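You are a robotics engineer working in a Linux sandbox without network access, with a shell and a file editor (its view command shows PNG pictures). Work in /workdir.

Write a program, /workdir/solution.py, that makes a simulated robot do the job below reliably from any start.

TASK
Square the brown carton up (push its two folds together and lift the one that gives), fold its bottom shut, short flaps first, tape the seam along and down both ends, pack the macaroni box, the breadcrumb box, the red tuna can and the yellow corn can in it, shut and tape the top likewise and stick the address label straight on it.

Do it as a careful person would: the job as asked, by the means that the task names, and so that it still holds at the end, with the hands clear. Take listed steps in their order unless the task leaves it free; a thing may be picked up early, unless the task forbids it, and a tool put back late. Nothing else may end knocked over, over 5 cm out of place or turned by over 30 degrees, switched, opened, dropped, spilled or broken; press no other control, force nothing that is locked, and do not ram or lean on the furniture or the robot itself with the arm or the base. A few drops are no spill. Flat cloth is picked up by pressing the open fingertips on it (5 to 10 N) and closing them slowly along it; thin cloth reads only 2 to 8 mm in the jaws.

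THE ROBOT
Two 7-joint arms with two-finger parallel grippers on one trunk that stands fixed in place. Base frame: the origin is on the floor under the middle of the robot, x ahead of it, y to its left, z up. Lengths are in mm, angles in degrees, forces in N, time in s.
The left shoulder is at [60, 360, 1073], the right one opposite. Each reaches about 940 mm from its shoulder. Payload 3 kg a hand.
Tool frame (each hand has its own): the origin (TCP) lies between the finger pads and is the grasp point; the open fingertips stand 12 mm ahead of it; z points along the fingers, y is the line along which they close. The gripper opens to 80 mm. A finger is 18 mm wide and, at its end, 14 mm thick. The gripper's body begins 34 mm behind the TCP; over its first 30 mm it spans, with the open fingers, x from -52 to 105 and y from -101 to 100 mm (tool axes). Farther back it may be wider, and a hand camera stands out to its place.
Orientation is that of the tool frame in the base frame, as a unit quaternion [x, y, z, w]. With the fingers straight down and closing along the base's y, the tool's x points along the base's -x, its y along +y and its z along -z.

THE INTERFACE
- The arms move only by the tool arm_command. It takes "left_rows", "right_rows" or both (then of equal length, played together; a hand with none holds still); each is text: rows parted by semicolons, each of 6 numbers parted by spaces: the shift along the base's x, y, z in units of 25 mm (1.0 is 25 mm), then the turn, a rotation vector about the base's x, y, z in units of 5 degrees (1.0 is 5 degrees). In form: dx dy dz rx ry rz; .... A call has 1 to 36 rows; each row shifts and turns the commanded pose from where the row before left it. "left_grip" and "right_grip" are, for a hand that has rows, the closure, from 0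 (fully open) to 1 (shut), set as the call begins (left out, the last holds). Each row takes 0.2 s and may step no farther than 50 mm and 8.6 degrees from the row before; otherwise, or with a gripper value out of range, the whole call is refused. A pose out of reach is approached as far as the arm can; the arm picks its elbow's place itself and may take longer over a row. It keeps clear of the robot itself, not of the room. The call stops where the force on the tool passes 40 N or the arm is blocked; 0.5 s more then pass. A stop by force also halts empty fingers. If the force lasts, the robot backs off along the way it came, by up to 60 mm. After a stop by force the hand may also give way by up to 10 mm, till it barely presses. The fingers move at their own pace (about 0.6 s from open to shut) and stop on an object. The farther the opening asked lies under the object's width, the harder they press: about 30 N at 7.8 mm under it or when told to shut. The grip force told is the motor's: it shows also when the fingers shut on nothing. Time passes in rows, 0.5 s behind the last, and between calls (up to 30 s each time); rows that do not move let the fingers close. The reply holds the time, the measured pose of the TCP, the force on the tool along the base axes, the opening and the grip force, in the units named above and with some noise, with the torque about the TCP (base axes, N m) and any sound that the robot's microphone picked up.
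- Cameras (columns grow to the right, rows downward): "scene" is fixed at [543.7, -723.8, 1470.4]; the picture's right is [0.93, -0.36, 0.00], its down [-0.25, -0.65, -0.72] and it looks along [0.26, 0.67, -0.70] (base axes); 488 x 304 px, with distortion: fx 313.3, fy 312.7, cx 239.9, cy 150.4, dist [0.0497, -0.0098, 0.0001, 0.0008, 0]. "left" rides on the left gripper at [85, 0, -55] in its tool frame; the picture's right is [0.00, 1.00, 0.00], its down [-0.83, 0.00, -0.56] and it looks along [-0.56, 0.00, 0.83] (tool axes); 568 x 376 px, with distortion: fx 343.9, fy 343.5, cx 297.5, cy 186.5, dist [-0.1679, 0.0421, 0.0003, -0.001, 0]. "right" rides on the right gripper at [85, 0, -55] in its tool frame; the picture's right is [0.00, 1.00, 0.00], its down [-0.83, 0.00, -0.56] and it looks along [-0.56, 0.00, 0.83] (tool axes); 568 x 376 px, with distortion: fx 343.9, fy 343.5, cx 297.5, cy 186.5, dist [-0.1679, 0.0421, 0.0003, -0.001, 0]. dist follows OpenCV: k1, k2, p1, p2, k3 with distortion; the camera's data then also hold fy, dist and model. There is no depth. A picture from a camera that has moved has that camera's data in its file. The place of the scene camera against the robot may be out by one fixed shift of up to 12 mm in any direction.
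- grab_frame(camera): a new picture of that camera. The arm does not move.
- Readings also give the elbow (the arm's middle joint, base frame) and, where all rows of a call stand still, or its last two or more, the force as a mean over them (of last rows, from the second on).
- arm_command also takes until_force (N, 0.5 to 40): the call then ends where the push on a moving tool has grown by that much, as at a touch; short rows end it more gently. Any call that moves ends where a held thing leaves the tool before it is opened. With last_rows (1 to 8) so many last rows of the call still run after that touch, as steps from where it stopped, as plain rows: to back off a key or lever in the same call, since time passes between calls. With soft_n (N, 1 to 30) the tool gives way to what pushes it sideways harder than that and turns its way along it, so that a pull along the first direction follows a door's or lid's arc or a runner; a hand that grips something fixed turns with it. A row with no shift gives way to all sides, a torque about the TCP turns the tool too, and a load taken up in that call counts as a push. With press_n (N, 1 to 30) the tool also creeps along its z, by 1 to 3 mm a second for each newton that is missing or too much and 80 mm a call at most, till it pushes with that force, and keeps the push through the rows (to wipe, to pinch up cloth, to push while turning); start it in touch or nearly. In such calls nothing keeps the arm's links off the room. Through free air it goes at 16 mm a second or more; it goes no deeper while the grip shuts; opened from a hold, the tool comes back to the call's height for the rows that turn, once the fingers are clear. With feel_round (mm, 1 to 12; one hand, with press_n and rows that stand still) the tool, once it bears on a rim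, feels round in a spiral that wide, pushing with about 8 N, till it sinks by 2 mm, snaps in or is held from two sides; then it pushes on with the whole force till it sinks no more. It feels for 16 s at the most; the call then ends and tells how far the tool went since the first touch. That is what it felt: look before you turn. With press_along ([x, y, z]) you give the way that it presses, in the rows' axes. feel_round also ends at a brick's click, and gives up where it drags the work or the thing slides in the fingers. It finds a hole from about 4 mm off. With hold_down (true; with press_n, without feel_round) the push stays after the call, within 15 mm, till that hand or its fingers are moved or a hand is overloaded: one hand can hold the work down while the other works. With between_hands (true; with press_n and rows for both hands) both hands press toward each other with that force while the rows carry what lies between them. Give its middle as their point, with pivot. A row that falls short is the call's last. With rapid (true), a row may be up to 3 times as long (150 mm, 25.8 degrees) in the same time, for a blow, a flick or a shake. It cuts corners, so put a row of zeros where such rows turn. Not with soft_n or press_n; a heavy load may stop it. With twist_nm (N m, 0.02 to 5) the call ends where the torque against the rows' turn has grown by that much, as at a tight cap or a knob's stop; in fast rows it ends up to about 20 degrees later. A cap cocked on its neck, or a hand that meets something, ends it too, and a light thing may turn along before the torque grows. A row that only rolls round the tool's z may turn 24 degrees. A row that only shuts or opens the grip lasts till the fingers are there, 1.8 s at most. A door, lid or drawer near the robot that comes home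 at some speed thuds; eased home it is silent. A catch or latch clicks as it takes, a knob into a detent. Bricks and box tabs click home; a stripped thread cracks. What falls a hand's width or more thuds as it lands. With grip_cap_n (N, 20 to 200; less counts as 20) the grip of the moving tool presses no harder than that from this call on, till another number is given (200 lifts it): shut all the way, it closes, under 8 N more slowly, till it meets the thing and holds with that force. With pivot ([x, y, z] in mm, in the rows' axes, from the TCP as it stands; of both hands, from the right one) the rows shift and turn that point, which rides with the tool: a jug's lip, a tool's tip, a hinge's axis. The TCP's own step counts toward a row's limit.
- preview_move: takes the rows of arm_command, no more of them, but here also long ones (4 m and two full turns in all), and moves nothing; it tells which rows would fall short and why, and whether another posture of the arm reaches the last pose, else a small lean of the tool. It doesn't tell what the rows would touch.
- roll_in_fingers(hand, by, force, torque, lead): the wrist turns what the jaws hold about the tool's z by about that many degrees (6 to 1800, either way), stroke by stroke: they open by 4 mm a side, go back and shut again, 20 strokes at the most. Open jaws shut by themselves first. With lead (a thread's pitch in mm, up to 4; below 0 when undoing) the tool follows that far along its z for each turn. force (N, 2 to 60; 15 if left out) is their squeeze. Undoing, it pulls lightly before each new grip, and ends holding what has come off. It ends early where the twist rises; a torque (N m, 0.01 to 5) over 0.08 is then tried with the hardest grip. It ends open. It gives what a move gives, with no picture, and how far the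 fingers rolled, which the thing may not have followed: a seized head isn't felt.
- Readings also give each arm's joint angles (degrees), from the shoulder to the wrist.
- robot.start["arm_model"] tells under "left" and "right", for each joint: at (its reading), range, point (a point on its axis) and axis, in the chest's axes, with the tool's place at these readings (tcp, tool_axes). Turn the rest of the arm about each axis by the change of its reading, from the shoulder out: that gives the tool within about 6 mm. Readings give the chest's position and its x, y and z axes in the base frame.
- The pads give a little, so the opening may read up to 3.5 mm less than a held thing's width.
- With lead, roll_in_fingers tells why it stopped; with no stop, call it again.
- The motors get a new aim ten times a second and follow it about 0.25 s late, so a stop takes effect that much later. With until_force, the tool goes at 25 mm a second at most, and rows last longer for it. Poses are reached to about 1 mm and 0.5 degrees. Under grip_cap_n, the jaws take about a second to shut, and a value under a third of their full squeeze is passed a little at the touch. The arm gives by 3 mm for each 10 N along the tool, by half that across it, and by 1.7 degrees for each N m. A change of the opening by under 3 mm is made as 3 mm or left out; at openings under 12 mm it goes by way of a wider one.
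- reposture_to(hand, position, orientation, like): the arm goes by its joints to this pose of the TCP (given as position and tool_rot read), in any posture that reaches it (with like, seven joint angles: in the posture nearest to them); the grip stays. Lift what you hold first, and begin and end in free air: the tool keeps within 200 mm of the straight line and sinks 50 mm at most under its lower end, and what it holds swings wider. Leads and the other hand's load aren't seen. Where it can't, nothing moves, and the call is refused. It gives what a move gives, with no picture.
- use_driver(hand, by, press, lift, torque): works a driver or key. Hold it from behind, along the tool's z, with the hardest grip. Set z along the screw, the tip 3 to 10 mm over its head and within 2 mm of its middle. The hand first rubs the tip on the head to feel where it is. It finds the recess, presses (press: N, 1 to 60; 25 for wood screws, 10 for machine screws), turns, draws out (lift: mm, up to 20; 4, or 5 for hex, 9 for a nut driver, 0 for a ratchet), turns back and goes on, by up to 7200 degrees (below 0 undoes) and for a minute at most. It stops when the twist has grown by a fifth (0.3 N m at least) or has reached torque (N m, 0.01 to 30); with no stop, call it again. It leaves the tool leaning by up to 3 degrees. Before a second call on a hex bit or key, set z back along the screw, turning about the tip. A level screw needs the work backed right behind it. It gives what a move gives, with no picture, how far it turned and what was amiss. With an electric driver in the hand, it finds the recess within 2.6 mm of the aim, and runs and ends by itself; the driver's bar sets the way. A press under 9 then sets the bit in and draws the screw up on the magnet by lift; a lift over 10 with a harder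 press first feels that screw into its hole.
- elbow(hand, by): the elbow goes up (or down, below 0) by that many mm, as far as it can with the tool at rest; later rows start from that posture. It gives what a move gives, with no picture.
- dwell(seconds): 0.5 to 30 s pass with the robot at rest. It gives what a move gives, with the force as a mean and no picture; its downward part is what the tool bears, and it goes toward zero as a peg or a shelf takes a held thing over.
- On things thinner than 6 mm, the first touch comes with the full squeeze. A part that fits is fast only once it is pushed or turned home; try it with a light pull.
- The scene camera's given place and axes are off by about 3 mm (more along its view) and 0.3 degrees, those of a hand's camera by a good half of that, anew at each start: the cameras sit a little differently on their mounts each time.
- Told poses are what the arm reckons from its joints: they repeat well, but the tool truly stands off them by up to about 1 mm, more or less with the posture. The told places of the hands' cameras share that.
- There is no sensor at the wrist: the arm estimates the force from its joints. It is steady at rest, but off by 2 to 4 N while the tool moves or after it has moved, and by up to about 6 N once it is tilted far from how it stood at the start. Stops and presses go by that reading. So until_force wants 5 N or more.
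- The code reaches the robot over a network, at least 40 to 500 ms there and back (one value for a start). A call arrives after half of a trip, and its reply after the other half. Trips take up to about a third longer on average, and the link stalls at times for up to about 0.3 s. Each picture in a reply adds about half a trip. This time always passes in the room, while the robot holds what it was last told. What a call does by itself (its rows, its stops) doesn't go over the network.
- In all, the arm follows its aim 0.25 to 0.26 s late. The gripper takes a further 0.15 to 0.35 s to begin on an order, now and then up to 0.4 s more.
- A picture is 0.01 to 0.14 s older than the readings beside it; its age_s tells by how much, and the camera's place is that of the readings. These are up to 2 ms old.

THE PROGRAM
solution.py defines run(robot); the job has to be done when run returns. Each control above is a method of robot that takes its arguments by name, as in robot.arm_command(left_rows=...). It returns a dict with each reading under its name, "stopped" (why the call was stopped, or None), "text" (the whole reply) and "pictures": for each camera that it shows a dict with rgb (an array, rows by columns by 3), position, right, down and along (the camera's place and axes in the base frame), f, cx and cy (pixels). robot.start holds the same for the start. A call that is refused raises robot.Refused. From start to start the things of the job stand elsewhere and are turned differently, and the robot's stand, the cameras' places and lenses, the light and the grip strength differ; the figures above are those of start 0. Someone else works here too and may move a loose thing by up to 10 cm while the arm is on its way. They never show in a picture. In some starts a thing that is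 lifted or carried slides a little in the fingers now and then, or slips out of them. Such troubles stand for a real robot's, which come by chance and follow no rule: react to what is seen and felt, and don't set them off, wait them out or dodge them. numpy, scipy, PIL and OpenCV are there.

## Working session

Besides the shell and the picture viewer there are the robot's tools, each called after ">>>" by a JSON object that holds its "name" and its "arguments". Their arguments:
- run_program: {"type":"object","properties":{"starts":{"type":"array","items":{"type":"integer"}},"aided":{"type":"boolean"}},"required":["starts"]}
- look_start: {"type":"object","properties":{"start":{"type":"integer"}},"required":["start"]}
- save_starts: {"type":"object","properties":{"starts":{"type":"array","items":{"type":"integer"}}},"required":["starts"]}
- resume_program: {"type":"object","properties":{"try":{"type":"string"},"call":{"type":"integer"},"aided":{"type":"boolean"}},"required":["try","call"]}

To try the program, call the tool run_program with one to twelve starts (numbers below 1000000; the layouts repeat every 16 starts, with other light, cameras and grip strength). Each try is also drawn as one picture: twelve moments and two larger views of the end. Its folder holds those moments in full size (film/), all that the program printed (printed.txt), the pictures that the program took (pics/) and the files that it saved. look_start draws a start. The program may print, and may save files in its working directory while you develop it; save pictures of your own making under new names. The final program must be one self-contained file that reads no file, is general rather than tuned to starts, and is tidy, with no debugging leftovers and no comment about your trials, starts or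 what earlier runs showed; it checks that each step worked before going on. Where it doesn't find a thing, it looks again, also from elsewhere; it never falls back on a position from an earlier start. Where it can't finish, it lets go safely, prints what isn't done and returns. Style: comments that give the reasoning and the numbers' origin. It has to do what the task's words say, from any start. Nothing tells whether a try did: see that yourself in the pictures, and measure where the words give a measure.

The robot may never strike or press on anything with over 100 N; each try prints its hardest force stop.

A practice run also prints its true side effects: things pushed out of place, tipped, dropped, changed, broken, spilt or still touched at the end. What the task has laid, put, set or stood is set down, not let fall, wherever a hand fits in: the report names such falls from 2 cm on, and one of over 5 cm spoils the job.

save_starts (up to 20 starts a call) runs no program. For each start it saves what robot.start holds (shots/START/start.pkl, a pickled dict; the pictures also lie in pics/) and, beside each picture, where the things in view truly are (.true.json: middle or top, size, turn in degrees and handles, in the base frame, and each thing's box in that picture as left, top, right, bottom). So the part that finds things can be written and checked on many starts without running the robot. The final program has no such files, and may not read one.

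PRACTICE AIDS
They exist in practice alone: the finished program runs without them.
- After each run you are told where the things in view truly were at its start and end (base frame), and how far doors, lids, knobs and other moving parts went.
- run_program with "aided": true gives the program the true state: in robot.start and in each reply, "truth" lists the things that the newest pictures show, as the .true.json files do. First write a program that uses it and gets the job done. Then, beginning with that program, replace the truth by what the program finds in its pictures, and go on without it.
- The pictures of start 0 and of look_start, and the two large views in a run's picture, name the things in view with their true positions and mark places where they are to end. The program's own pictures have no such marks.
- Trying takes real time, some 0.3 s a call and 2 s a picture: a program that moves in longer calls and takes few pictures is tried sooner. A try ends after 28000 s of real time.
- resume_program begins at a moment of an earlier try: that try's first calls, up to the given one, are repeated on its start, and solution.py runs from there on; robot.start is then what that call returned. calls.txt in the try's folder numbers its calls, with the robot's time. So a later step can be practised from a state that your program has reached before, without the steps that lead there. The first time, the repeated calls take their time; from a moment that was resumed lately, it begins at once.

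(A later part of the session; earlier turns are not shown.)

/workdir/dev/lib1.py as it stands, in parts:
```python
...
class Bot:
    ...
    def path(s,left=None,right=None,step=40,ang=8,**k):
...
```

```bash
cd /workdir && cat src/a_base.py src/b_model.py
```

```text
from contextlib import suppress
from itertools import chain, islice, product

import cv2
import numpy as np
from scipy.spatial.transform import Rotation

X, Y, Z = np.eye(3)
L, R = 'left', 'right'
SIDE = {L: 1, R: -1}
CAMERA = np.array([85, 0, -55.0])       # in the tool's axes
SHOULDER = {h: np.array([60, 360 * SIDE[h], 1073.0]) for h in (L, R)}


def vec(*a):
    return np.array(a, float)


def unit(v):
    v = np.asarray(v, float)
    return v / np.linalg.norm(v)


def sind(a):
    return np.sin(np.radians(a))


def cosd(a):
    return np.cos(np.radians(a))


def heading(a):
    """The level unit vector at a degrees from the base's x."""
    return vec(cosd(a), sind(a), 0)


def azimuth(v):
    return np.degrees(np.arctan2(v[1], v[0]))


def wrapped(a, period=360):
    return (a + period / 2) % period - period / 2


def turn(axis, degrees):
    return Rotation.from_rotvec(unit(axis) * np.radians(degrees)).as_matrix()


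def turn_between(a, b):
    """The rotation vector, in degrees, that takes orientation a to b."""
    return np.degrees(Rotation.from_matrix(b @ a.T).as_rotvec())


def leaning(camera, lean=0, roll=0):
    """The tool pointing down, with its camera on the side of this azimuth.

    lean swings the fingers toward the camera's side, which raises the camera; roll then turns the tool
    about that level direction, which raises one finger over the other.
    """
    x = heading(camera)
    y = np.cross(-Z, x)
    return turn(x, roll) @ turn(y, lean) @ np.column_stack([x, y, -Z])


def backed(pose, by):
    """The pose drawn back along the fingers."""
    return pose[0] - by * pose[1][:, 2], pose[1]


def shifted(pose, by):
    return pose[0] + by, pose[1]


class Frame:
    """Upright axes at some place."""

    def __init__(self, origin, yaw=0.0):
        self.origin, self.yaw, self.rot = np.array(origin, float), yaw, turn(Z, yaw)

    def point(self, x, y, z):
        return self.origin + self.rot @ vec(x, y, z)

    def moved(self, x, y, z, yaw=0):
        return Frame(self.point(x, y, z), self.yaw + yaw)

    def tip(self, point, camera, lean=0, roll=0, edge=0):
        """The pose with the fingertips at this point: their middle, or their edge toward (1) or away
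        from (-1) the camera. They stand 12 mm ahead of the TCP and are 18 mm wide."""
        rot = leaning(self.yaw + camera, lean, roll)
        return self.point(*point) - 12 * rot[:, 2] - 9 * edge * rot[:, 0], rot


class Trouble(Exception):
    """A step could not be done."""


class Stopped(Trouble):
    """The robot ended a move early."""


class Slipped(Trouble):
    """A thing has left the fingers."""


class Arm:
    """Kinematics of one arm, from the model that the robot gives."""

    def __init__(self, start, hand):
        model = start['arm_model'][hand]
        chest = np.array(start['chest position'])
        self.at = np.array(model['at'], float)
        self.low, self.high = (np.array(model['range'], float) + [4, -4]).T
        self.low[3] = max(self.low[3], 30)      # short of the stretched elbow
        self.points = np.array(model['point']) + chest
        self.axes = np.array([unit(a) for a in model['axis']])
        self.tcp = np.array(model['tcp']) + chest
        self.rot = Rotation.from_matrix(np.array(model['tool_axes']).T).as_matrix()

    def forward(self, q):
        steps = Rotation.from_rotvec(self.axes * np.radians(q - self.at)[:, None]).as_matrix()
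        rot, shift, points, axes = np.eye(3), np.zeros(3), [], []
        for point, axis, step in zip(self.points, self.axes, steps):
            points.append(rot @ point + shift)
            axes.append(rot @ axis)
            shift = shift + rot @ (point - step @ point)
            rot = rot @ step
        return rot @ self.tcp + shift, rot @ self.rot, np.array(points), np.array(axes)

    def solve(self, p, rot, q):
        """Joint angles for a pose, searched from q, and how far (mm) they miss it."""
        q = np.clip(np.array(q, float), self.low, self.high)
        for _ in range(40):
            here, here_rot, points, axes = self.forward(q)
            error = np.r_[(p - here) / 300, np.radians(turn_between(here_rot, rot))]
            if np.linalg.norm(error) < 1e-3:
                break
            jacobian = np.vstack([np.cross(axes, here - points).T / 300, axes.T])
            free = np.ones(7)
            for _ in range(3):
                j = jacobian * free
                dq = np.degrees(j.T @ np.linalg.solve(j @ j.T + 1e-3 * np.eye(6), error))
                held = ((q <= self.low) & (dq < 0)) | ((q >= self.high) & (dq > 0))
                if not held.any():
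                    break
                free[held] = 0
            q = np.clip(q + dq * min(1, 20 / max(1e-9, abs(dq).max())), self.low, self.high)
        return q, 300 * np.linalg.norm(error)


class Hands:
    """The robot, commanded by absolute poses instead of rows."""

    def __init__(self, robot):
        self.robot = robot
        self.last = robot.start
        self.arms = {h: Arm(robot.start, h) for h in (L, R)}
        self.aim = {h: self.pose(h) for h in (L, R)}
        self.holds = {}             # by hand: the width of what it holds, and the pose in which it took it
        self.heard = ''

    def call(self, name, **arguments):
        reply = getattr(self.robot, name)(**arguments)
        if 'left_position' in reply:
            self.last = reply
        self.heard += ' '.join(line for line in reply['text'].split('\n') if line.startswith('heard'))
        return reply

    def pose(self, hand):
        rot = Rotation.from_quat(self.last[hand + '_tool_rot']).as_matrix()
        return np.array(self.last[hand + '_position'], float), rot

    def force(self, hand):
        return np.array(self.last[hand + '_contact_force'], float)

    def gap(self, hand):
        return self.last[hand + '_finger_gap']

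    def joints(self, hand):
        return np.array(self.last[hand + '_joint angles'], float)

    def follow(self, ways, step=45, swing=8, gaps=None, **options):
        """Play lists of poses, {hand: [(position, orientation), ...]}, together.

        step (mm) and swing (degrees) are the most per row of 0.2 s.
        """
        rows, ends = {h: [] for h in ways}, {h: [] for h in ways}
        at = {h: self.aim[h] for h in ways}
        for i in range(max(len(way) for way in ways.values())):
            legs = {}
            for h, way in ways.items():
                p, rot = way[min(i, len(way) - 1)]
                legs[h] = (p - at[h][0], turn_between(at[h][1], rot))
            n = max(max(np.linalg.norm(d) / step, np.linalg.norm(r) / swing) for d, r in legs.values())
            n = max(1, int(np.ceil(n - 1e-6)))
            for h, (d, r) in legs.items():
                for _ in range(n):
                    rows[h].append(' '.join('%.4f' % v for v in np.r_[d / n / 25, r / n / 5]))
                    at[h] = (at[h][0] + d / n, Rotation.from_rotvec(np.radians(r / n)).as_matrix() @ at[h][1])
                    ends[h].append(at[h])
        for h, gap in (gaps or {}).items():
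            options[h + '_grip'] = 1 - gap / 80
            self.holds.pop(h, None)
        count = len(next(iter(rows.values())))
        for first in range(0, count, 36):
            reply = self.call('arm_command', **{h + '_rows': '; '.join(rows[h][first:first + 36]) for h in ways},
                              **options)
            for h in ways:
                self.aim[h] = ends[h][min(first + 36, count) - 1]
            # 40 N, the most that the arm pushes with, bend it by less than this.
            short = any(np.linalg.norm(self.pose(h)[0] - self.aim[h][0]) > 25 or
                        np.linalg.norm(turn_between(self.pose(h)[1], self.aim[h][1])) > 10 for h in ways)
            empty = [h for h, (width, _) in self.holds.items() if self.gap(h) < width - 8]
            if reply['stopped'] or short or empty:
                self.settle((L, R) if reply['stopped'] else ways)       # a stop also ends the other hand's push
                if empty:
                    del self.holds[empty[0]]
                    raise Slipped('it slipped out of the fingers')
                raise Stopped(reply['stopped'] or 'a pose was out of reach')

    def settle(self, hands):
        """Count the next rows from where the hands are, so that small errors don't add up."""
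        for h in hands:
            self.aim[h] = self.pose(h)

    def move(self, hand, *poses, gap=None, **options):
        self.follow({hand: poses}, gaps=None if gap is None else {hand: gap}, **options)

    def shift(self, hand, by, **options):
        self.move(hand, shifted(self.aim[hand], by), **options)

    def meets(self, hand, *poses, force=10, **options):
        """Move slowly, and tell whether the hand met something on the way and stopped there."""
        try:
            self.move(hand, *poses, until_force=force, **options)
        except Stopped:
            return True
        return False

    def grip(self, hand, gap, **options):
        self.shift(hand, np.zeros(3), gap=gap, **options)
        return self.gap(hand)

    def take_hold(self, hand, pose, width):
        """Go the last bit to a grasp and shut the fingers. Tell whether they hold a thing this wide."""
        if self.meets(hand, pose) or not -5 < self.grip(hand, 0) - width < width / 5:
            return False
        self.holds[hand] = width, pose
        return True

    def put(self, hand, pose, over, gap):
        """Carry what the hand holds to this pose, lower it until it stands, and open the fingers."""
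        self.travel({hand: shifted(pose, 25 * Z)}, over)
        self.meets(hand, pose, force=7)
        self.grip(hand, gap)

    def wait(self, seconds):
        self.call('dwell', seconds=seconds)

    def travel(self, goals, over, gaps=None):
        """Take hands through free air to poses: up to the height over, across, and down.

        The last joint can't go all round, so the tool's turn about the vertical is counted out in full
        instead of being taken the shortest way.
        """
        spans = {}
        for h, (p, rot) in goals.items():
            here, here_rot = self.aim[h]
            spans[h] = (self.unwound(h, here, here_rot, 180 + SIDE[h] * self.joints(h)[6]),
                        self.unwound(h, p, rot, 180 - SIDE[h] * 45))
        count = 1 + int(max(np.linalg.norm(b - a) for a, b in spans.values()) / 8)
        ways = {}
        for h, (a, b) in spans.items():
            first, last = (self.raised(h, pose, over) for pose in (self.aim[h], goals[h]))
            ways[h] = []
            for t in np.linspace(0, 1, count + 1):
                *swing, camera = a + t * (b - a)
                rot = Rotation.from_rotvec(np.radians([*swing, 0])).as_matrix() @ leaning(camera)
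                ways[h].append((first + t * (last - first), rot))
            ways[h].append(goals[h])
        self.follow(ways, step=48, swing=8.4, gaps=gaps)
        self.settle(goals)

    def raised(self, hand, pose, height):
        """The place at this height over a pose, drawn in toward the shoulder where the arm is too short."""
        p, rot = pose
        if p[2] >= height:
            return p
        places = [vec(p[0], p[1], height) - by * heading(azimuth(p - SHOULDER[hand])) for by in range(0, 100, 15)]
        return next((place for place in places if self.reaches(hand, (place, rot))), places[0])

    def unwound(self, hand, p, rot, near):
        """The fingers' swing from straight down (about x and y) and the camera's azimuth, the latter
        within half a turn of near, which is counted from the direction in which the arm reaches."""
        axis = np.cross(-Z, rot[:, 2])
        sine = np.linalg.norm(axis)
        swing = axis / max(sine, 1e-9) * np.arctan2(sine, -rot[2, 2])
        camera = azimuth(Rotation.from_rotvec(-swing).apply(rot[:, 0]))
        near += azimuth(p - SHOULDER[hand])
        return vec(*np.degrees(swing[:2]), near + wrapped(camera - near))

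    def posture(self, hand, pose):
        """Joint angles for a pose with the elbow up, and how far they miss it."""
        p, rot = pose
        reach = azimuth(p - SHOULDER[hand])
        last = SIDE[hand] * (self.unwound(hand, p, rot, 180 - SIDE[hand] * 45)[2] - reach - 180)
        return self.arms[hand].solve(p, rot, vec(-SIDE[hand] * reach, 50, 0, 80, 0, 50, last))

    def reaches(self, hand, pose):
        return self.posture(hand, pose)[1] < 1

    def unwind(self, hand):
        """With the upper arm upright, joints 1 and 3 can wind up against each other until one of them
        meets its end. This undoes that; the hand has to be high in free air."""
        if abs(self.joints(hand)[2]) > 35:
            p, rot = self.aim[hand]
            self.call('reposture_to', hand=hand, position=p.tolist(),
                      orientation=Rotation.from_matrix(rot).as_quat().tolist(),
                      like=self.posture(hand, (p, rot))[0].tolist())
            self.settle([hand])
# Sizes in mm, measured on the things themselves.
TABLE = 750.0                   # the table top's height
LENGTH, WIDTH, FLAP = 220, 150, 75      # the carton's inside, and the length of its flaps
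CARD = 3.4                      # the card's thickness
WALL = 101                      # from hinge to hinge; the short flaps' hinges lie a card's thickness lower
UPENDED_RIM = TABLE + 177       # the long flaps' hinges while the carton stands on its open top flaps
UPRIGHT_RIM = TABLE + 104.5     # and while it stands on its taped bottom
LABEL = (114, 76)
FEEDER_TOP = TABLE + 75
GUN_AXIS = TABLE + 29           # the middle of the tape gun's handle as it lies

MACARONI, BREADCRUMBS, TUNA, CORN = 'macaroni box', 'breadcrumb box', 'tuna can', 'corn can'
BOXES, CANS = (BREADCRUMBS, MACARONI), (TUNA, CORN)
SIZES = {MACARONI: (110, 54, 40), BREADCRUMBS: (90, 50, 34), TUNA: (55, 55, 38), CORN: (55, 55, 42)}
COLOURS = {MACARONI: 'blue', BREADCRUMBS: 'orange', TUNA: 'red', CORN: 'yellow'}


def on_flap(angle, radius, off=CARD):
    """The point on a flap's outer face, as (outward, up) from its hinge; angle is 0 upright, 90 shut."""
    return off * cosd(angle) - radius * sind(angle), off * sind(angle) + radius * cosd(angle)


class Block(Frame):
    """An upright box or cylinder, with its axes at the middle of its foot."""

    def __init__(self, frame, size, cylinder=False):
        super().__init__(frame.origin, frame.yaw)
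        self.size, self.cylinder = size, cylinder

    def at(self, frame):
        return Block(frame, self.size, self.cylinder)

    def turned_from(self, other):
        return 0 if self.cylinder else wrapped(self.yaw - other.yaw, 180)

    def outline(self):
        """Points round its foot and its top."""
        length, width, height = self.size
        if self.cylinder:
            ring = [heading(a) * width / 2 for a in range(0, 360, 10)]
        else:
            ring = [vec(*p, 0) * (length, width, 0) for t in np.linspace(-0.5, 0.5, 6)
                    for p in ((t, -0.5), (t, 0.5), (-0.5, t), (0.5, t))]
        return np.vstack([ring, ring + height * Z]) @ self.rot.T + self.origin

    def distance(self, points):
        """Roughly how far the nearest of these points lies outside it."""
        x, y, z = ((points - self.origin) @ self.rot).T
        length, width, height = self.size
        aside = np.hypot(x, y) - width / 2 if self.cylinder else np.maximum(abs(x) - length / 2, abs(y) - width / 2)
        return np.maximum(aside, abs(z - height / 2) - height / 2).min()

    def grasp(self, camera, lean, roll, depth, along=0):
        """The pose with the fingertips this far below its top, and this far from its middle toward the
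        camera's side. What bears is the pads' last 10 mm, whose middle is 7 mm ahead of the TCP."""
        rot = leaning(camera, lean, roll)
        return self.origin + (self.size[2] - depth + 5) * Z + along * heading(camera) - 7 * rot[:, 2], rot


def open_carton(rim):
    """The upright carton as Blocks, with its long flaps spread by 50 degrees."""
    flaps = {'flaps at %d' % up: Block(rim.moved(0, 0, up - 8), (LENGTH, WIDTH + 2.4 * up, 20)) for up in (15, 30, 45)}
    return {'carton': Block(rim.moved(0, 0, -WALL - CARD), (LENGTH + 10, WIDTH + 8, WALL + FLAP)), **flaps}


def hand_parts(gap):
    """The hand as boxes: ranges of the tool's x and y, and of the distance behind the fingertips."""
    fingers = [((-9, 9), sorted((s * gap / 2, s * (gap / 2 + thick))), d)
               for s in (-1, 1) for thick, d in ((14, (0, 18)), (24, (25, 46)))]
    body, camera, bracket, wrist = (((-24, 24), (-101, 101), (46, 105)), ((64, 106), (-21, 21), (46, 88)),
                                    ((-52, 31), (-18, 18), (62, 102)), ((-44, 44), (-44, 44), (115, 200)))
    return fingers + [body, camera, bracket, wrist]


def hand_points(pose, gap):
    """Points through the whole hand, less than 25 mm apart."""
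    grids = [np.meshgrid(*(np.linspace(a, b, 2 + int((b - a) / 25)) for a, b in part)) for part in hand_parts(gap)]
    x, y, d = np.hstack([np.reshape(grid, (3, -1)) for grid in grids])
    return np.column_stack([x, y, 12 - d]) @ pose[1].T + pose[0]
```

```bash
cd /workdir && cat src/c_sight.py src/d_find.py
```

```text
class View:
    """One picture: its camera, and which of its pixels have which colour."""

    def __init__(self, picture, tint, hands):
        """tint is the table's tones in this camera; hands are the (pose, gap) of those that may hide things."""
        self.position = np.array(picture['position'])
        self.axes = np.array([picture[axis] for axis in ('right', 'down', 'along')])
        self.matrix = np.array([[picture['f'], 0, picture['cx']], [0, picture['fy'], picture['cy']], [0, 0, 1]])
        self.dist = np.array(picture['dist'], float)
        self.rgb = picture['rgb'].astype(np.float32)
        self.open = np.ones(self.rgb.shape[:2], np.uint8)
        for (p, rot), gap in hands:
            for (x0, x1), (y0, y1), (d0, d1) in hand_parts(gap):
                part = box((x0 - 2, x1 + 2), (y0 - 3, y1 + 3), (6 - d1, 13 - d0)) @ rot.T + p
                if self.ideal(part)[1].min() > 20:
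                    cv2.fillConvexPoly(self.open, cv2.convexHull(self.project(part).astype(np.int32)), 0)

        # Against white, the table has red and blue of -0.14 and -0.09; card has 0.24 and -0.30, the floor
        # 0.09 and -0.10, tape 0.4 and -0.6. The limits lie between such neighbours.
        red, blue, light = self.tones(picture)
        dazzling = (self.rgb.max(2) > 245) & (np.hypot(red, blue) < 0.12)       # clipped, so without any tint
        red, blue = red - tint[0] - 0.14, blue - tint[1] - 0.09
        self.warmth = red - blue
        table = (red < -0.07) & (blue < 0.02) & (blue > -0.3)
        brown = (red > 0.12) & (blue < -0.2)
        self.masks = {'table': table, 'not table': ~table, 'brown': brown,
                      'metal': ~table & ~(brown & (red < 0.33) & (blue > -0.42)),
                      'blue': blue > 0.12, 'orange': (red > 0.33) & (blue < -0.75),
                      'red': (red > 0.4) & (blue > -0.3), 'yellow': (red > 0) & (red < 0.3) & (blue < -0.6),
                      'grey': (abs(self.warmth) < 0.25) & (light > tint[2] - 1),
                      'white': dazzling | (abs(red) < 0.07) & (abs(blue) < 0.12) & (light > tint[2] - 0.5)}
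        for colour in ('blue', 'orange', 'white'):      # closed over the print on them
            self.masks[colour] = cv2.morphologyEx(np.uint8(self.masks[colour]), cv2.MORPH_CLOSE, np.ones((5, 5)))

    @staticmethod
    def tones(picture):
        """Logarithms of red over green and of blue over green, which shade leaves alone, and of green."""
        r, g, b = np.log(cv2.GaussianBlur(picture['rgb'].astype(np.float32), (0, 0), 0.8) + 4).transpose(2, 0, 1)
        return r - g, b - g, g

    @staticmethod
    def tint(picture):
        """The table's tones: it is the least red of all that isn't blue."""
        red, blue, light = View.tones(picture)
        table = (blue < 0.12) & (blue - red < 0.25) & (light > np.median(light) - 0.7)
        table &= red < np.percentile(red[table], 8) + 0.05
        return [np.median(tone[table]) for tone in (red, blue, light)]

    def ideal(self, points):
        """Places in a picture without distortion, in focal lengths, and depths."""
        local = (points - self.position) @ self.axes.T
        return local[..., :2] / np.maximum(local[..., 2:], 1), local[..., 2]

    def project(self, points):
        x, y = np.moveaxis(self.ideal(points)[0], -1, 0)
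        k1, k2, p1, p2, k3 = self.dist
        r2 = np.minimum(x * x + y * y, 1.5)         # the lens's formula only holds up to the picture's corners
        gain = 1 + r2 * (k1 + r2 * (k2 + r2 * k3)) + 2 * (p1 * y + p2 * x) * (r2 < 1.5)
        bent = np.stack([x * gain + p2 * r2, y * gain + p1 * r2], -1)
        return np.clip(bent * self.matrix.diagonal()[:2] + self.matrix[:2, 2], -9999, 9999)

    def rays(self, pixels):
        ideal = cv2.undistortPoints(np.array([pixels], float), self.matrix, self.dist).reshape(-1, 2)
        return np.column_stack([ideal, np.ones(len(ideal))]) @ self.axes

    def on_level(self, pixel, z):
        ray = self.rays([pixel])[0]
        return self.position + ray * (z - self.position[2]) / min(ray[2], -0.01)

    @staticmethod
    def sample(image, pixels):
        """The image's values at a table of pixels; 0 outside it."""
        return cv2.remap(np.float32(image), np.float32(pixels), None, cv2.INTER_LINEAR)

    def finger(self, pose, side, gap):
        """Where an open finger's dark pad seems to meet its light back, and where its tip seems to end: y
        and z on the face that it turns to the camera, as if the fingers stood 80 mm apart."""
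        def patch(ys, zs):
            points = np.stack(np.broadcast_arrays(9, side * (ys[:, None] + gap / 2 - 40), zs), -1)
            return np.log(self.sample(self.rgb, self.project(points @ pose[1].T + pose[0])) + 10)

        ys, zs = np.arange(43, 57, 0.1), np.arange(3, 16, 0.1)
        light = patch(ys, np.arange(-1, 4, 0.3)).mean((1, 2))
        y = ys[3 + np.argmax(light[6:] - light[:-6])]
        colours = patch(y + np.arange(-6, 4, 0.3), zs)
        return y, zs[3 + np.argmax(np.median(np.linalg.norm(colours[:, 6:] - colours[:, :-6], axis=2), 0))]

    def spots(self, colour, z):
        """Where patches of a colour lie, if they are at this height; the largest first."""
        mask = cv2.morphologyEx(np.uint8(self.masks[colour]) & self.open, cv2.MORPH_OPEN, np.ones((2, 2)))
        _, _, stats, middles = cv2.connectedComponentsWithStats(mask)
        return [self.on_level(middles[i], z) for i in 1 + np.argsort(-stats[1:, 4]) if stats[i, 4] > 15]

    def silhouette(self, parts):
        """Points about 5 px apart on the outline of convex parts, as weights of the parts' corners, and
        the outline's outward normals there."""
        corners = np.vstack(parts)
        ideal, pick = np.float32(self.ideal(corners)[0] * self.matrix[0, 0]), np.eye(len(corners))
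        weights, steps, first = [], [], 0
        covered = np.zeros(self.open.shape, np.uint8)
        for part in parts:
            hull = first + cv2.convexHull(ideal[first:first + len(part)], returnPoints=False)[:, 0]
            ring = []
            for a, b in zip(hull, np.roll(hull, -1)):
                count = 1 + int(min(np.linalg.norm(ideal[b] - ideal[a]) / 5, 150))
                edge = [pick[a] + (pick[b] - pick[a]) * (i + 0.5) / count for i in range(count)]
                ring += [pick[a], *edge]
                weights += edge
                steps += [(pick[b] - pick[a]) / 100] * count
            cv2.fillPoly(covered, [np.int32(self.project(ring @ corners).round())], 1)
            first += len(part)
        weights = np.array(weights)
        pixels = self.project(weights @ corners)
        normals = (self.project((weights + steps) @ corners) - pixels)[:, ::-1] * (1, -1)
        normals /= np.linalg.norm(normals, axis=1, keepdims=True) + 1e-9
        keep = (self.sample(covered, [pixels + 3 * normals])[0] < 0.5) & (self.sample(self.open, [pixels])[0] > 0.9)
        return weights[keep], pixels[keep], normals[keep]

    def edges(self, colours, pixels, normals, reach):
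        """For each point, how far along its normal the nearest end of one of these colours lies, whether
        there is one within reach, and whether the colour is there just inside the point."""
        offsets = np.arange(-reach - 3, reach + 4)
        lines = pixels[:, None] + offsets[:, None] * normals[:, None]
        profiles = np.array([self.sample(self.masks[colour], lines) for colour in colours])
        windows = np.lib.stride_tricks.sliding_window_view
        steps = (windows(profiles, 7, -1) @ vec(1, 1, 1, 0, -1, -1, -1) / 3).max(0)
        steps *= windows(self.sample(self.open, lines), 7, -1).min(-1)
        best = (steps - 0.25 * abs(offsets[3:-3]) / reach).argmax(1)
        # A mask ends early or late in a blurred edge; the true one lies half way between the colours.
        across = offsets[3 + best][:, None] + np.arange(-3, 3.1, 0.5)
        shades = self.sample(self.rgb, pixels[:, None] + across[..., None] * normals[:, None])
        contrast = shades[:, :1] - shades[:, -1:]
        inner = ((shades - shades[:, -1:]) * contrast).sum(-1) / ((contrast ** 2).sum(-1) + 1)
        edge = across[:, 0] + 0.5 * inner.clip(0, 1).sum(1) - 0.25
        within = pixels[:, None] - np.arange(2, 6)[:, None] * normals[:, None]
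        filled = np.max([self.sample(self.masks[colour], within) for colour in colours], (0, 2)) > 0.5
        return edge, steps[np.arange(len(best)), best] > 0.6, filled


def box(x, y, z):
    return np.array([(a, b, c) for a in x for b in y for c in z], float)


def disc(x, y, radius, z):
    return np.array([vec(x, y, c) + radius * heading(a) for a in range(0, 360, 15) for c in z])


class Fit:
    """A shape, moved about on its level until its outline lies on the edges of its colours.

    shape(*extras) gives convex parts in its own axes; extras are (expected value, spread).
    """

    def __init__(self, views, shape, colours, guess, extras=(), reaches=(24, 12, 6, 4)):
        self.views, self.shape, self.colours, self.z = views, shape, colours, guess.origin[2]
        expected, spreads = np.array([(guess.origin[0], 30), (guess.origin[1], 30), (guess.yaw, 20), *extras]).T
        self.values = expected
        for reach in reaches:
            matches = self.match(reach)
            for _ in range(3):
                # Gauss-Newton steps, in which far-off matches count for little.
                misses = self.misses(self.values, matches)
                slopes = np.array([self.misses(self.values + step, matches) - misses
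                                   for step in 0.1 * np.eye(len(expected))]) / 0.1
                weighted = slopes / (1 + (4 * misses / reach) ** 2)
                self.values = self.values - np.linalg.solve(weighted @ slopes.T + np.diag(spreads ** -2),
                                                            weighted @ misses + (self.values - expected) / spreads ** 2)
        self.match(2)
        self.frame, self.extras = self.place(self.values), self.values[3:]

    def place(self, values):
        return Frame((values[0], values[1], self.z), values[2])

    def parts(self, values):
        frame = self.place(values)
        return [part @ frame.rot.T + frame.origin for part in self.shape(*values[3:])]

    def match(self, reach):
        """Pair the outline with edges. Of the outline in view, the share edged has an edge near it, and
        the share filled has the colour inside it."""
        matches, counts = [], np.zeros(3)
        for view in self.views:
            weights, pixels, normals = view.silhouette(self.parts(self.values))
            if len(pixels):
                edge, found, filled = view.edges(self.colours, pixels, normals, reach)
                matches.append((view, weights[found], normals[found], (pixels + edge[:, None] * normals)[found]))
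                counts += len(found), found.sum(), filled.sum()
        self.points = counts[0]
        self.edged, self.filled = counts[1:] / max(counts[0], 30)
        return matches

    def misses(self, values, matches):
        corners = np.vstack(self.parts(values))
        return np.concatenate([[]] + [((view.project(weights @ corners) - goals) * normals).sum(1)
                                      for view, weights, normals, goals in matches])


class Eyes:
    """The hands' cameras. Each sits up to 4 mm off its told place, which its own fingers show."""

    def __init__(self):
        self.tints, self.fingers = {}, {L: [], R: []}

    def view(self, picture, camera, hands):
        hands = {h: (hands.pose(h), hands.gap(h)) for h in (L, R)}
        if camera not in self.tints:
            self.tints[camera] = View.tint(picture)
        view = View(picture, self.tints[camera], hands.values())
        if camera in hands:
            pose, gap = hands[camera]
            if gap > 78:
                self.fingers[camera].append([view.finger(pose, side, gap) for side in (1, -1)])
            (left, _), (right, _) = np.median(self.fingers[camera], 0)
            seen = vec(9, (left - right) / 2, np.median(np.array(self.fingers[camera])[..., 1]))
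            # With the camera in its told place, the pads end at y = 49.4 and z = 9.9.
            view.position += pose[1] @ (vec(9, 0, 9.9) - CAMERA - 2 * 49.4 / (left + right) * (seen - CAMERA))
        return view
class NotSeen(Trouble):
    """The pictures don't show a thing, or not in the state that was expected."""


def best_fit(what, views, shape, colours, guesses, extras=(), least=0.55):
    """The best Fit from these first guesses; one that leaves no doubt ends the search."""
    best = None
    for guess in guesses:
        fit = Fit(views, shape, colours, guess, extras)
        if fit.filled > 0.75 and fit.edged > (best.edged if best else least):
            best = fit
            if fit.edged > (1 + least) / 2:
                break
    if best is None:
        raise NotSeen('did not see ' + what)
    return best


def patches(views, colour, z, level, yaws, behind=0):
    """Guesses from the patches of a colour that would lie over the table at the height z. Where the
    colour is on a thing's side, its middle lies some way behind the patch."""
    for view in views:
        for spot in [spot for spot in view.spots(colour, z) if 450 < spot[0] < 1020 and abs(spot[1]) < 800][:6]:
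            x, y, _ = spot + behind * heading(azimuth(spot - view.position))
            yield from (Frame((x, y, level), yaw) for yaw in yaws)


def around(guess):
    """The guess, then places up to 100 mm from it."""
    return [guess] + [guess.moved(*by * heading(a), yaw) for by, yaw in ((40, 0), (40, 20), (40, -20), (85, 0))
                      for a in range(0, 360, 60)]


def see_table(views):
    """The x of the table's near edge and the y of its left edge."""
    xs, ys = np.arange(400, 950), np.arange(600, -500, -1)
    plan = np.stack(np.broadcast_arrays(xs[:, None], ys, TABLE), -1)

    def green(view):
        seen = view.sample(view.masks['table'] * view.open, view.project(plan)) > 0.5
        return cv2.morphologyEx(np.uint8(seen), cv2.MORPH_OPEN, np.ones((9, 9))) > 0

    # The camera that is farthest ahead sees least of the table's front, which has the same colour.
    near, left = (green(max(views, key=lambda view: view.position[axis])) for axis in (0, 1))
    if min(near.mean(), left.mean()) < 0.03:
        raise NotSeen('did not see the table')
    # Things hide parts of the edges, so the outer quarter of the readings counts.
    return np.percentile(xs[near.argmax(0)[near.any(0)]], 25), np.percentile(ys[left.argmax(1)[left.any(1)]], 75)


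def see_flat(views, guess=None):
    """The middle of the flat carton, y toward its left fold. Each layer has one long and one short wall."""
    wall, reach, fold = WALL / 2, WALL / 2 + FLAP, (LENGTH + WIDTH) / 2
    parts = [box((-reach, reach), (-32, fold - 3), (0, CARD)), box((-reach, reach), (3 - fold, 32), (8.5, 12)),
             box((CARD - reach, reach - CARD), (3 - fold, fold - 3), (3, 8)), box((-wall, wall), (-fold, fold), (3, 8))]
    guesses = chain([guess] if guess else [], patches(views, 'brown', TABLE + 10, TABLE, (0, -20, 20)),
                    around(guess) if guess else [])
    return best_fit('the flat carton', views, lambda: parts, ['brown'], guesses).frame


def see_goods(views, name, guess=None):
    length, width, height = SIZES[name]
    if name in CANS:
        part, colours, yaws, behind = disc(0, 0, width / 2, (0, height)), ['metal'], [0], 0.4 * width
    else:
        part = box((-length / 2, length / 2), (-width / 2, width / 2), (0, height))
        colours, yaws, behind = [COLOURS[name], 'not table'], [0, 90, 45, 135], 0     # glare can wash its colour out
    # It may be hidden in some of the pictures; then the others have to do, one by one.
    for some in [views] + [[view] for view in views if len(views) > 1]:
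        guesses = patches(some, COLOURS[name], TABLE + height / 2, TABLE, yaws, behind)
        if guess:
            guesses = chain([guess], (spot for spot in guesses if np.linalg.norm(spot.origin - guess.origin) < 160))
        with suppress(NotSeen):
            return Block(best_fit(name, some, lambda: [part], colours, guesses).frame, SIZES[name], name in CANS)
    raise NotSeen('did not see the ' + name)


def see_gun(views, guess=None):
    """The tape gun by its red handle and hub: the handle's middle, x toward the roll."""
    parts = [box((-58.6, 67.2), (-10.3, 10.3), (-18, 18)), disc(126, 26.4, 37.3, (27.5, 28.5))]
    guesses = chain([guess] if guess else [], patches(views, 'red', GUN_AXIS + 10, GUN_AXIS, range(0, 360, 30)))
    return best_fit('the tape gun', views, lambda: parts, ['red'], guesses, least=0.7).frame


def see_label(views, guess=None):
    """The middle of the label's near end, x along it."""
    length, width = LABEL
    level = guess.origin[2] if guess else FEEDER_TOP
    guesses = chain([guess] if guess else [],
                    (middle.moved(-length / 2, 0, 0) for middle in patches(views, 'white', level, level, (0, -25, 25))))
    return best_fit('the label', views, lambda: [box((-1, length), (-width / 2, width / 2), (0, 0.1))], ['white'],
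                    guesses, least=0.7).frame


def see_tube(views, guess):
    """The squared carton on its side: the middle of its top, and its shear in degrees short of square."""
    def shape(shear):
        x, y = WALL / 2 + FLAP, LENGTH / 2
        parts = [box((-x, x), (2 - y, y - 2), (-WIDTH - 2 * CARD, 0)),
                 box((CARD - x, x - CARD), (-y - CARD, y + CARD), (2 - WIDTH - CARD, -2 - CARD))]
        return [part - np.outer(part[:, 2] + WIDTH / 2 + CARD, Y) * sind(shear) for part in parts]

    fit = best_fit('the squared carton', views, shape, ['brown'], around(guess), [(0, 10)])
    fit.frame.shear = fit.extras[0]
    return fit.frame


def see_carton(views, guess, long_flaps, short_flaps):
    """The standing carton, with its upper flaps at about these angles: the middle of its rim, x along the
    seam, and the right long flap's angle."""
    def flap(angle, half_width, hinge, outward, down):
        section = [on_flap(angle, radius, off) for radius in (0, FLAP) for off in (-CARD / 2, CARD / 2)]
        return np.array([(hinge + CARD / 2 + out) * outward + side * half_width * np.cross(Z, outward) +
                         (up - CARD / 2 - down) * Z for out, up in section for side in (-1, 1)])

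    def shape(left, right, far, near, shear):
        x, y = LENGTH / 2 + CARD - 1, WIDTH / 2 + CARD - 1      # the creases take the corners off
        parts = [box((-x, x), (-y, y), (TABLE - guess.origin[2], -CARD)),
                 flap(left, LENGTH / 2 - 3, WIDTH / 2, Y, 0), flap(right, LENGTH / 2 - 3, WIDTH / 2, -Y, 0),
                 flap(far, WIDTH / 2 - 3, LENGTH / 2, X, CARD), flap(near, WIDTH / 2 - 3, LENGTH / 2, -X, CARD)]
        return [part + np.outer(part[:, 1], X) * sind(shear) for part in parts]

    extras = [(long_flaps, 10)] * 2 + [(short_flaps, 10)] * 2 + [(0, 2)]
    fit = best_fit('the carton as it should stand', views, shape, ['brown'], around(guess), extras)
    # The outline doesn't show how far a flap is pushed in, only how far it stands out.
    if abs(np.minimum(fit.extras[:2], 90) - long_flaps).max() > 22:
        raise NotSeen('the long flaps stand at %.0f and %.0f degrees' % tuple(fit.extras[:2]))
    fit.frame.right_flap = fit.extras[1]
    return fit.frame


def shows_tape(views, carton):
    """Whether tape lies all along the seam and down both ends. It is warmer in tone than the card on
    either side of it by 0.3 or more, except where it glares, so the best view of each place counts."""
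    end = LENGTH / 2 + CARD
    places = [(x, 0, Z) for x in range(-100, 101, 25)] + [(s * end, z, s * X) for s in (-1, 1) for z in (-12, -25, -35)]

    def contrast(view, x, z, normal):
        points = np.array([[carton.point(x, side * y, z) for y in (4, 8, 12, 36, 42, 48) for side in (-1, 1)]])
        pixels = view.project(points)
        if unit(view.position - points[0, 0]) @ carton.rot @ normal < 0.2 or view.sample(view.open, pixels).min() < 0.9:
            return 0
        warmth = view.sample(view.warmth, pixels)[0]
        return np.median(warmth[:6]) - np.median(warmth[6:])

    return all(max(contrast(view, *place) for view in views) > 0.15 for place in places)


def area_inside(view, carton, colour, height):
    """How many square mm of a colour show inside the open carton, this far over its floor."""
    xs, ys = np.arange(-LENGTH / 2, LENGTH / 2), np.arange(-WIDTH / 2, WIDTH / 2)
    plan = np.stack(np.broadcast_arrays(xs[:, None], ys, height - WALL), -1) @ carton.rot.T + carton.origin
    seen = view.sample(view.masks[colour] * view.open, view.project(plan)) > 0.5
    return cv2.morphologyEx(np.uint8(seen), cv2.MORPH_OPEN, np.ones((7, 7))).sum()      # without specks and print
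```

```bash
cd /workdir && cat dev/b; cat dev/s; ls dev; cat dev/hooks.py; ls -d runs/* 2>/dev/null | tail -8; ls
```

```text
#!/usr/bin/env python3
"""b exp.py [run mark]: build solution.py from src/*.py (not z_main) + hooks + experiment"""
import sys,glob,pickle
s=''.join(open(f).read()+'\n\n' for f in sorted(glob.glob('/workdir/src/[a-y]*.py')))+open('/workdir/dev/hooks.py').read()+open('/workdir/dev/stubs.py').read()
if len(sys.argv)>2:
    d=glob.glob("/workdir/runs/%03d_start%s"%(int(sys.argv[2].split("_")[0]),(sys.argv[2].split("_")+["*"])[1]))[0]; ck=open(d+'/ck_%s.pkl'%sys.argv[3],'rb').read()
    s+='\n_CK=%r\n_MARK=%r\n'%(ck,sys.argv[3])
    for l in open(d+'/log.txt'):
        if l.startswith('MARK '+sys.argv[3]+' '): print(d.split('/')[-1],l.strip())
else: s+='\n_CK=None\n_MARK=None\n'
s+=open('/workdir/dev/'+sys.argv[1]).read()
compile(s,'solution.py','exec'); open('/workdir/solution.py','w').write(s)
#!/bin/bash
# s run [from-pattern] : short log
f=$(ls -d /workdir/runs/$1*)/log.txt
grep -v TRUTH $f | grep -v '^ ' | sed 's/ T [-0-9. ]* g/ g/; s/ q [-0-9 ]*/ /; s/  */ /g; s/\.[0-9] / /g' | cut -c1-${W:-150}
b
cam.py
dry.py
dry2.py
e1.py
e10.py
e2.py
e3.py
e4.py
e5.py
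e6.py
e7.py
e8.py
e9.py
f1.py
f2.py
f3.py
f4.py
f5.py
f6.py
f7.py
f8.py
g1.py
g2.py
g3.py
g4.py
g5.py
g6.py
g7.py
g8.py
h1.py
h2.py
h3.py
h4.py
h5.py
h6.py
h7.py
hooks.py
i1.py
i2.py
i3.py
i4.py
i5.py
i6.py
i7.py
i8.py
i9.py
kin.py
last
lay.py
lib0.py
lib1.py
mont.py
p.py
pf.py
rep.py
s
stubs.py
tab.py
vis.py

import pickle as _pk, time as _time
np.set_printoptions(precision=1, suppress=True, linewidth=220)
_log=open('log.txt','w'); _T0=_time.time()
def log(*a): print(*a,file=_log,flush=True)
Hands.n=0; Hands.quiet=False
_call=Hands.call
def _c(s,name,**k):
    r=_call(s,name,**k); s.n+=1
    if name=='grab_frame': log(f'#{s.n} pic {k["camera"]}'); s.shot=r
    elif name!='arm_command' and 'left_position' in r and 'hand' in k: show(s,k['hand'],name)
    return r
Hands.call=_c
def show(s,h,tag=''):
    l=s.last
    import re
    txt=[x for x in l['text'].split('\n') if not re.match(r'(left|right)_[a-z_ ]+:|chest |t:|stops so far|(left|right) joints allow',x)]
    log(f"#{s.n} t{l['t']:.0f} {h[0]} {tag}",' '.join('%.1f'%v for v in l[h+'_position']),'F',' '.join('%.1f'%v for v in l[h+'_contact_force']),'T',' '.join('%.2f'%v for v in l[h+'_wrist_torque']),'g%.1f'%l[h+'_finger_gap'],'q',' '.join('%d'%x for x in l[h+'_joint angles']),' | '.join(txt).replace('the force on the tool changed by as much as was asked; the commanded pose now lies on the row\'s line, as far along as the tool got','UF')[:400])
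_f=Hands.follow
def _fo(s,ways,**k):
    import sys
    f=sys._getframe(1); where=''
    while f and not where:
        if type(f.f_locals.get('self')).__name__=='Job': where='%s:%d'%(f.f_code.co_name[:9],f.f_lineno)
        f=f.f_back
    try: return _f(s,ways,**k)
    finally:
        for h,w in ways.items():
            p,rot=s.pose(h); show(s,h,where+' e%.1f/%.1f'%(np.linalg.norm(p-w[-1][0]),np.linalg.norm(turn_between(rot,w[-1][1]))))
Hands.follow=_fo
def truth(s,*keys):
    o=[]
    for t in s.shot.get('truth',[]):
        n=t['name']
        if any(k in n for k in keys or ['']) and 'inside' not in n:
            n=n.replace('brown carton ','').replace(' flap','').replace('bottom','b').replace(' top',' t').replace(' wall',' W')
            o.append(f"{n} {t['now']:.0f}" + (f"@{[int(x) for x in t['centre']]}" if ' W' in n else '') if 'now' in t else f"{n} {[int(x) for x in t['centre']]} y{t['yaw']:.0f} t{t['tilt']}")
    if o: log('   TRUTH','; '.join(sorted(o)))
def pic(s,cam,*keys):
    p=s.look(cam); truth(s,*(keys or ['carton'])); return p
def mark(s,name,state=None):
    log('MARK',name,'call',s.n,'real %.0f'%(_time.time()-_T0))
    _pk.dump((s.n,s.aim,state),open('ck_%s.pkl'%name,'wb'))
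def restore(s):
    s.n,s.aim,state=_pk.loads(_CK); return state
def tv(s,name):
    for t in s.last.get('truth',[]):
        if t['name']=='brown carton '+name or t['name']==name: return t
runs/046_start21
runs/046_start22
runs/047_start21
runs/048_start16
runs/048_start21
runs/048_start22
runs/048_start8
runs/048_start9
dev
pics
runs
shots
solution.py
src
start0
```

```bash
cd /workdir && cat dev/stubs.py dev/p.py dev/vis.py; W=170 dev/s 048_start21 | grep -n -B12 -A12 'take_gun' | head -70
```

```text
# ---- logging of sight against truth
TRUTH={}
def _tr(s):
    TRUTH.clear()
    for t in s.last.get('truth',[]): TRUTH[t['name']]=t
_look=Job.look
def _lk(j,cam):
    v=_look(j,cam)
    for t in j.hands.shot.get('truth',[]): TRUTH[t['name']]=dict(t,n=j.hands.n)
    TRUTH['n']={'n':j.hands.n}
    truth(j.hands,'carton',' box',' can','gun','label')
    return v
Job.look=_lk
TN={MACARONI:'macaroni box',BREADCRUMBS:'breadcrumb box',TUNA:'red tuna can',CORN:'yellow corn can'}
def _t(n):
    t=TRUTH.get(n); return t if t and t['n']>=TRUTH['n']['n']-1 else None
def t_flat(views,guess=None):
    t=_t('brown carton'); return t and Frame((t['centre'][0],t['centre'][1],TABLE),t['yaw']+90).moved(0,-75,0)
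def t_goods(views,name,guess=None):
    t=_t(TN[name]); return t and Frame(vec(*t['centre'])-Z*SIZES[name][2]/2,t['yaw'])
def t_gun(views,guess=None):
    t=_t('red tape gun'); return t and Frame(t['handles'][0],t['yaw'])
def t_label(views,guess=None):
    t=_t('address label'); return t and Frame(t['centre'],t['yaw']+90).moved(-57,0,0)
def t_carton(views,guess,*a):
    t,b=_t('brown carton'),_t('brown carton back wall')
    return t and b and Frame((vec(*t['centre'])+b['centre'])/2*(1,1,0)+guess.origin*Z,t['yaw'])
t_tube=t_carton
_LAST=[None]; _bf=best_fit
def best_fit(*a,**k):
    _LAST[0]=_bf(*a,**k); return _LAST[0]
def _wrap(n):
    o=globals()['see_'+n]
    def w(views,*a):
        tag='SEE %s %s'%(n,a[0][:4] if n=='goods' else '')
        try: f=o(views,*a)
        except NotSeen as e: log(tag,'NOT',e); raise
        t=globals()['t_'+n](views,*a); l=_LAST[0]
        log(tag,f.origin,'y%.1f'%f.yaw,l.extras if len(l.extras) else '','q%.2f/%.2f/%d'%(l.edged,l.filled,l.points),'ERR %s %.1f'%(f.origin-t.origin,0 if getattr(f,'cylinder',0) else wrapped(f.yaw-t.yaw,180)) if t else '')
        return f
    globals()['see_'+n]=w
for _n in ('flat','goods','gun','label','carton','tube'): _wrap(_n)

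def play(robot,until=None):
    import sys,types
    m=sys.modules['jobmod']=types.ModuleType('jobmod')
    for k in (Frame,Block,Eyes): k.__module__='jobmod'; setattr(m,k.__name__,k)
    job=Job(robot); first=0
    if _CK:
        first,state=restore(job.hands); job.__dict__.update(_pk.loads(state))
    for i,(name,step) in enumerate(job.steps()):
        if i<first: continue
        log('STEP',i,name)
        try: step()
        except Exception as e:
            import traceback; log(traceback.format_exc()[-1200:]); print('FAILED',name,e)
            for c in (L,R,'scene'): robot.grab_frame(camera=c)
            break
        mark(job.hands,'s%d'%(i+1),(i+1,_pk.dumps({k:v for k,v in job.__dict__.items() if k!='hands'})))
        if i==until: break
    return job
def play0(robot):
    import sys,types
    m=sys.modules['jobmod']=types.ModuleType('jobmod')
    for k in (Frame,Block,Eyes): k.__module__='jobmod'; setattr(m,k.__name__,k)
    job=Job(robot); first,state=restore(job.hands); job.__dict__.update(_pk.loads(state)); return job
def run(robot): play(robot)
import sys,glob,json,pickle,os,time
os.chdir('/workdir'); sys.path.insert(0,'dev')
exec(''.join(open(f).read()+'\n' for f in sorted(glob.glob('src/[a-y]*.py'))))
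from cam import load
np.set_printoptions(precision=1,suppress=True,linewidth=200)
def mkview(f,eyes,gap=80):
    c=load(f); h=f[:-4].split('_')[-1] if f.endswith('png') else f.split('_')[-1]; r={'pictures':{h:c}}
    for k in (L,R): r[k+'_position']=[0,0,3000]; r[k+'_tool_rot']=[0,1,0,0]; r[k+'_finger_gap']=gap
    if h!='scene':
        y=c['right']; x=-0.8288*c['down']-0.5595*c['along']; x/=np.linalg.norm(x); rot=np.column_stack([x,y,np.cross(x,y)])
        r[h+'_position']=c['position']-rot@CAMERA; r[h+'_tool_rot']=Rotation.from_matrix(rot).as_quat()
    H=Hands.__new__(Hands); H.last=r
    return eyes.view(c,h,H)
def draw(v,fits,scale=1,crop=False):
    im=np.ascontiguousarray(np.uint8(v.rgb[:,:,::-1])); im[v.open==0]=im[v.open==0]//2+[60,0,60]
    im=cv2.resize(im,None,fx=scale,fy=scale,interpolation=cv2.INTER_CUBIC); allp=[]
    for f in fits:
        w,p,n=v.silhouette(f.parts(f.values))
        if not len(p): continue
        e,ok,fl=v.edges(f.colours,p,n,2); allp.append(p)
        for q,o in zip(p,ok): cv2.circle(im,tuple(int(t) for t in (q+0.5)*scale),1,(255,255,0) if o else (0,0,255),-1)
    return im
def sheet(ims,cols,out='/tmp/m.png'):
    H=max(i.shape[0] for i in ims); W=max(i.shape[1] for i in ims); M=np.zeros((-(-len(ims)//cols)*H,cols*W,3),np.uint8)
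    for k,im in enumerate(ims): M[k//cols*H:k//cols*H+im.shape[0],k%cols*W:k%cols*W+im.shape[1]]=im
    cv2.imwrite(out,M)
def shot(s):
    T={}
    for f in glob.glob(f'shots/{s}/pics/*.true.json'):
        d=json.load(open(f)); d=d if isinstance(d,list) else d.get('things',d)
        for t in d: T[t['name']]=t
    e=Eyes(); return [mkview(f'shots/{s}/pics/000_{h}.png',e) for h in (L,R)],T
219-#127 t306 l shut_long:1353 e1.0/0 620 -112 992 F 1 -0 2 g79 
220-#128 t309 l hold_shut:1372 e0.3/0 593 -156 1012 F -0 0 0 g61 
221-#129 t313 l hold_shut:1373 e9.8/0 594 -175 942 F 1 1 18 g61 
222-#130 t315 r hold_shut:1374 e0.5/0 735 -303 1020 F 0 1 -0 g0 
223-MARK s6 call 130 real 409
224-STEP 6 tape the bottom
225-#131 t321 r look_at_c:895 e0.5/0 676 -382 1188 F 1 0 -0 g79 
226-#132 pic right
227-SEE carton [ 668 -180 927. ] y1 [94 90. 82 79 2.5] q0.96/0.99/175 ERR [-0 -0 0. ] -0.2
228-#133 t326 r close_in:865 e0.7/0 708 -617 878 F 1 0 -0 g79 
229-#134 pic right
230-SEE gun [ 664 -628 779. ] y189 q0.96/1.00/113 ERR [6 1 0. ] -0.4
231:#135 t331 r take_gun:1411 e0.4/0 608 -638 818 F 1 -1 0 g60 
232:#136 t334 r take_gun:1413 e0.7/0 609 -637 778 F 2 -0 0 g60 
233:#137 t335 r take_gun:1413 e0.3/0 609 -637 778 F 3 -0 1 g22 
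234:#138 t338 r take_gun:1414 e1.8/0 610 -637 927 F 3 -0 -2 g22 
235-#139 t345 r run_gun:1433 e137.2/70 771 -297 1133 F 0 1 0 g0 heard: thud | stopped in row 31 (right hand): the held thing left the tool; the commanded pose is now the meas
236-#140 t348 l tape:1390 e3.5/0 654 -43 1021 F 0 -1 1 g61 
237-#141 t354 l look_at_c:895 e3.2/0 532 -35 1185 F -0 0 0 g79 
238-#141 t354 r look_at_c:895 e0.5/0 533 -325 1188 F 0 -1 -1 g79 
239-#142 pic left
240-#143 pic right
241-SEE carton NOT the long flaps stand at 50 and 54 degrees
242-#144 t356 l look_at_c:895 e1.1/0 499 -77 1188 F 0 -0 0 g79 
243-#144 t356 r look_at_c:895 e1.3/0 501 -283 1189 F -1 -0 1 g79 
244-#145 pic left
245-#146 pic right
246-SEE carton NOT the long flaps stand at 51 and 54 degrees
```

```bash
cd /workdir && grep -n 'SEE' runs/048_start21/log.txt | grep -i gun | cut -c1-200; ls runs/048_start21/pics | wc -l; ls runs/048_start21/pics | tail -30
```

```text
13:SEE gun  [ 653.9 -627.4  779. ] y9.8  q0.93/0.99/113 ERR [-4.1  2.6  0. ] -0.2
39:SEE gun  [ 653.8 -627.1  779. ] y9.8  q0.90/0.99/113 ERR [-4.2  2.9  0. ] -0.2
61:SEE gun  [ 653.7 -627.1  779. ] y9.8  q0.92/0.99/113 ERR [-4.3  2.9  0. ] -0.2
99:SEE gun  [ 653.7 -627.1  779. ] y9.8  q0.91/0.99/113 ERR [-4.3  2.9  0. ] -0.2
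136:SEE gun  [ 652.8 -626.6  779. ] y9.8  q0.90/0.99/113 ERR [-5.2  3.4  0. ] -0.2
260:SEE gun  [ 664.4 -628.7  779. ] y189.6  q0.96/1.00/113 ERR [6.4 1.3 0. ] -0.4
308:SEE gun  NOT did not see the tape gun
312:SEE gun  NOT did not see the tape gun
316:SEE gun  NOT did not see the tape gun
320:SEE gun  NOT did not see the tape gun
98
177_right.json
177_right.png
179_left.json
179_left.png
180_right.json
180_right.png
182_left.json
182_left.png
183_right.json
183_right.png
186_right.json
186_right.png
188_right.json
188_right.png
196_right.json
196_right.png
198_right.json
198_right.png
201_right.json
201_right.png
203_right.json
203_right.png
205_right.json
205_right.png
206_left.json
206_left.png
207_right.json
207_right.png
208_scene.json
208_scene.png
```

```bash
cd /workdir && ls runs/048_start21/pics | grep -E '^13[0-9]' ; ls runs/048_start22/pics | grep -E '^1[2-5][0-9].*png'; grep -n 'SEE gun' runs/048_start22/log.txt | tail -3; python3 - <<'E'
import sys; sys.path.insert(0,'dev')
import cv2,numpy as np
a=cv2.imread('runs/048_start21/pics/134_right.png'); cv2.imwrite('/tmp/m.png',cv2.resize(a,None,fx=1.5,fy=1.5))
E
```

```text
137_left.json
137_left.png
138_right.json
138_right.png
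125_left.png
126_right.png
148_left.png
149_right.png
158_left.png
159_right.png
237:SEE gun  [ 667.2 -532.3  779. ] y13.0  q0.99/0.99/106 ERR [-0.8  0.7  0. ] 0.0
362:SEE gun  [ 667.  -533.5  779. ] y12.7  q0.96/1.00/194 ERR [-1.  -0.5  0. ] -0.3
605:SEE gun  [ 673.6 -532.   779. ] y12.5  q0.99/1.00/194 ERR [-0.4 -0.   0. ] -0.5[ WARN:0@0.009] global loadsave.cpp:275 findDecoder imread_('runs/048_start21/pics/134_right.png'): can't open/read file: check file path/integrity
Traceback (most recent call last):
  File "<stdin>", line 3, in <module>
cv2.error: OpenCV(4.12.0) /io/opencv/modules/imgproc/src/resize.cpp:4208: error: (-215:Assertion failed) !ssize.empty() in function 'resize'
```

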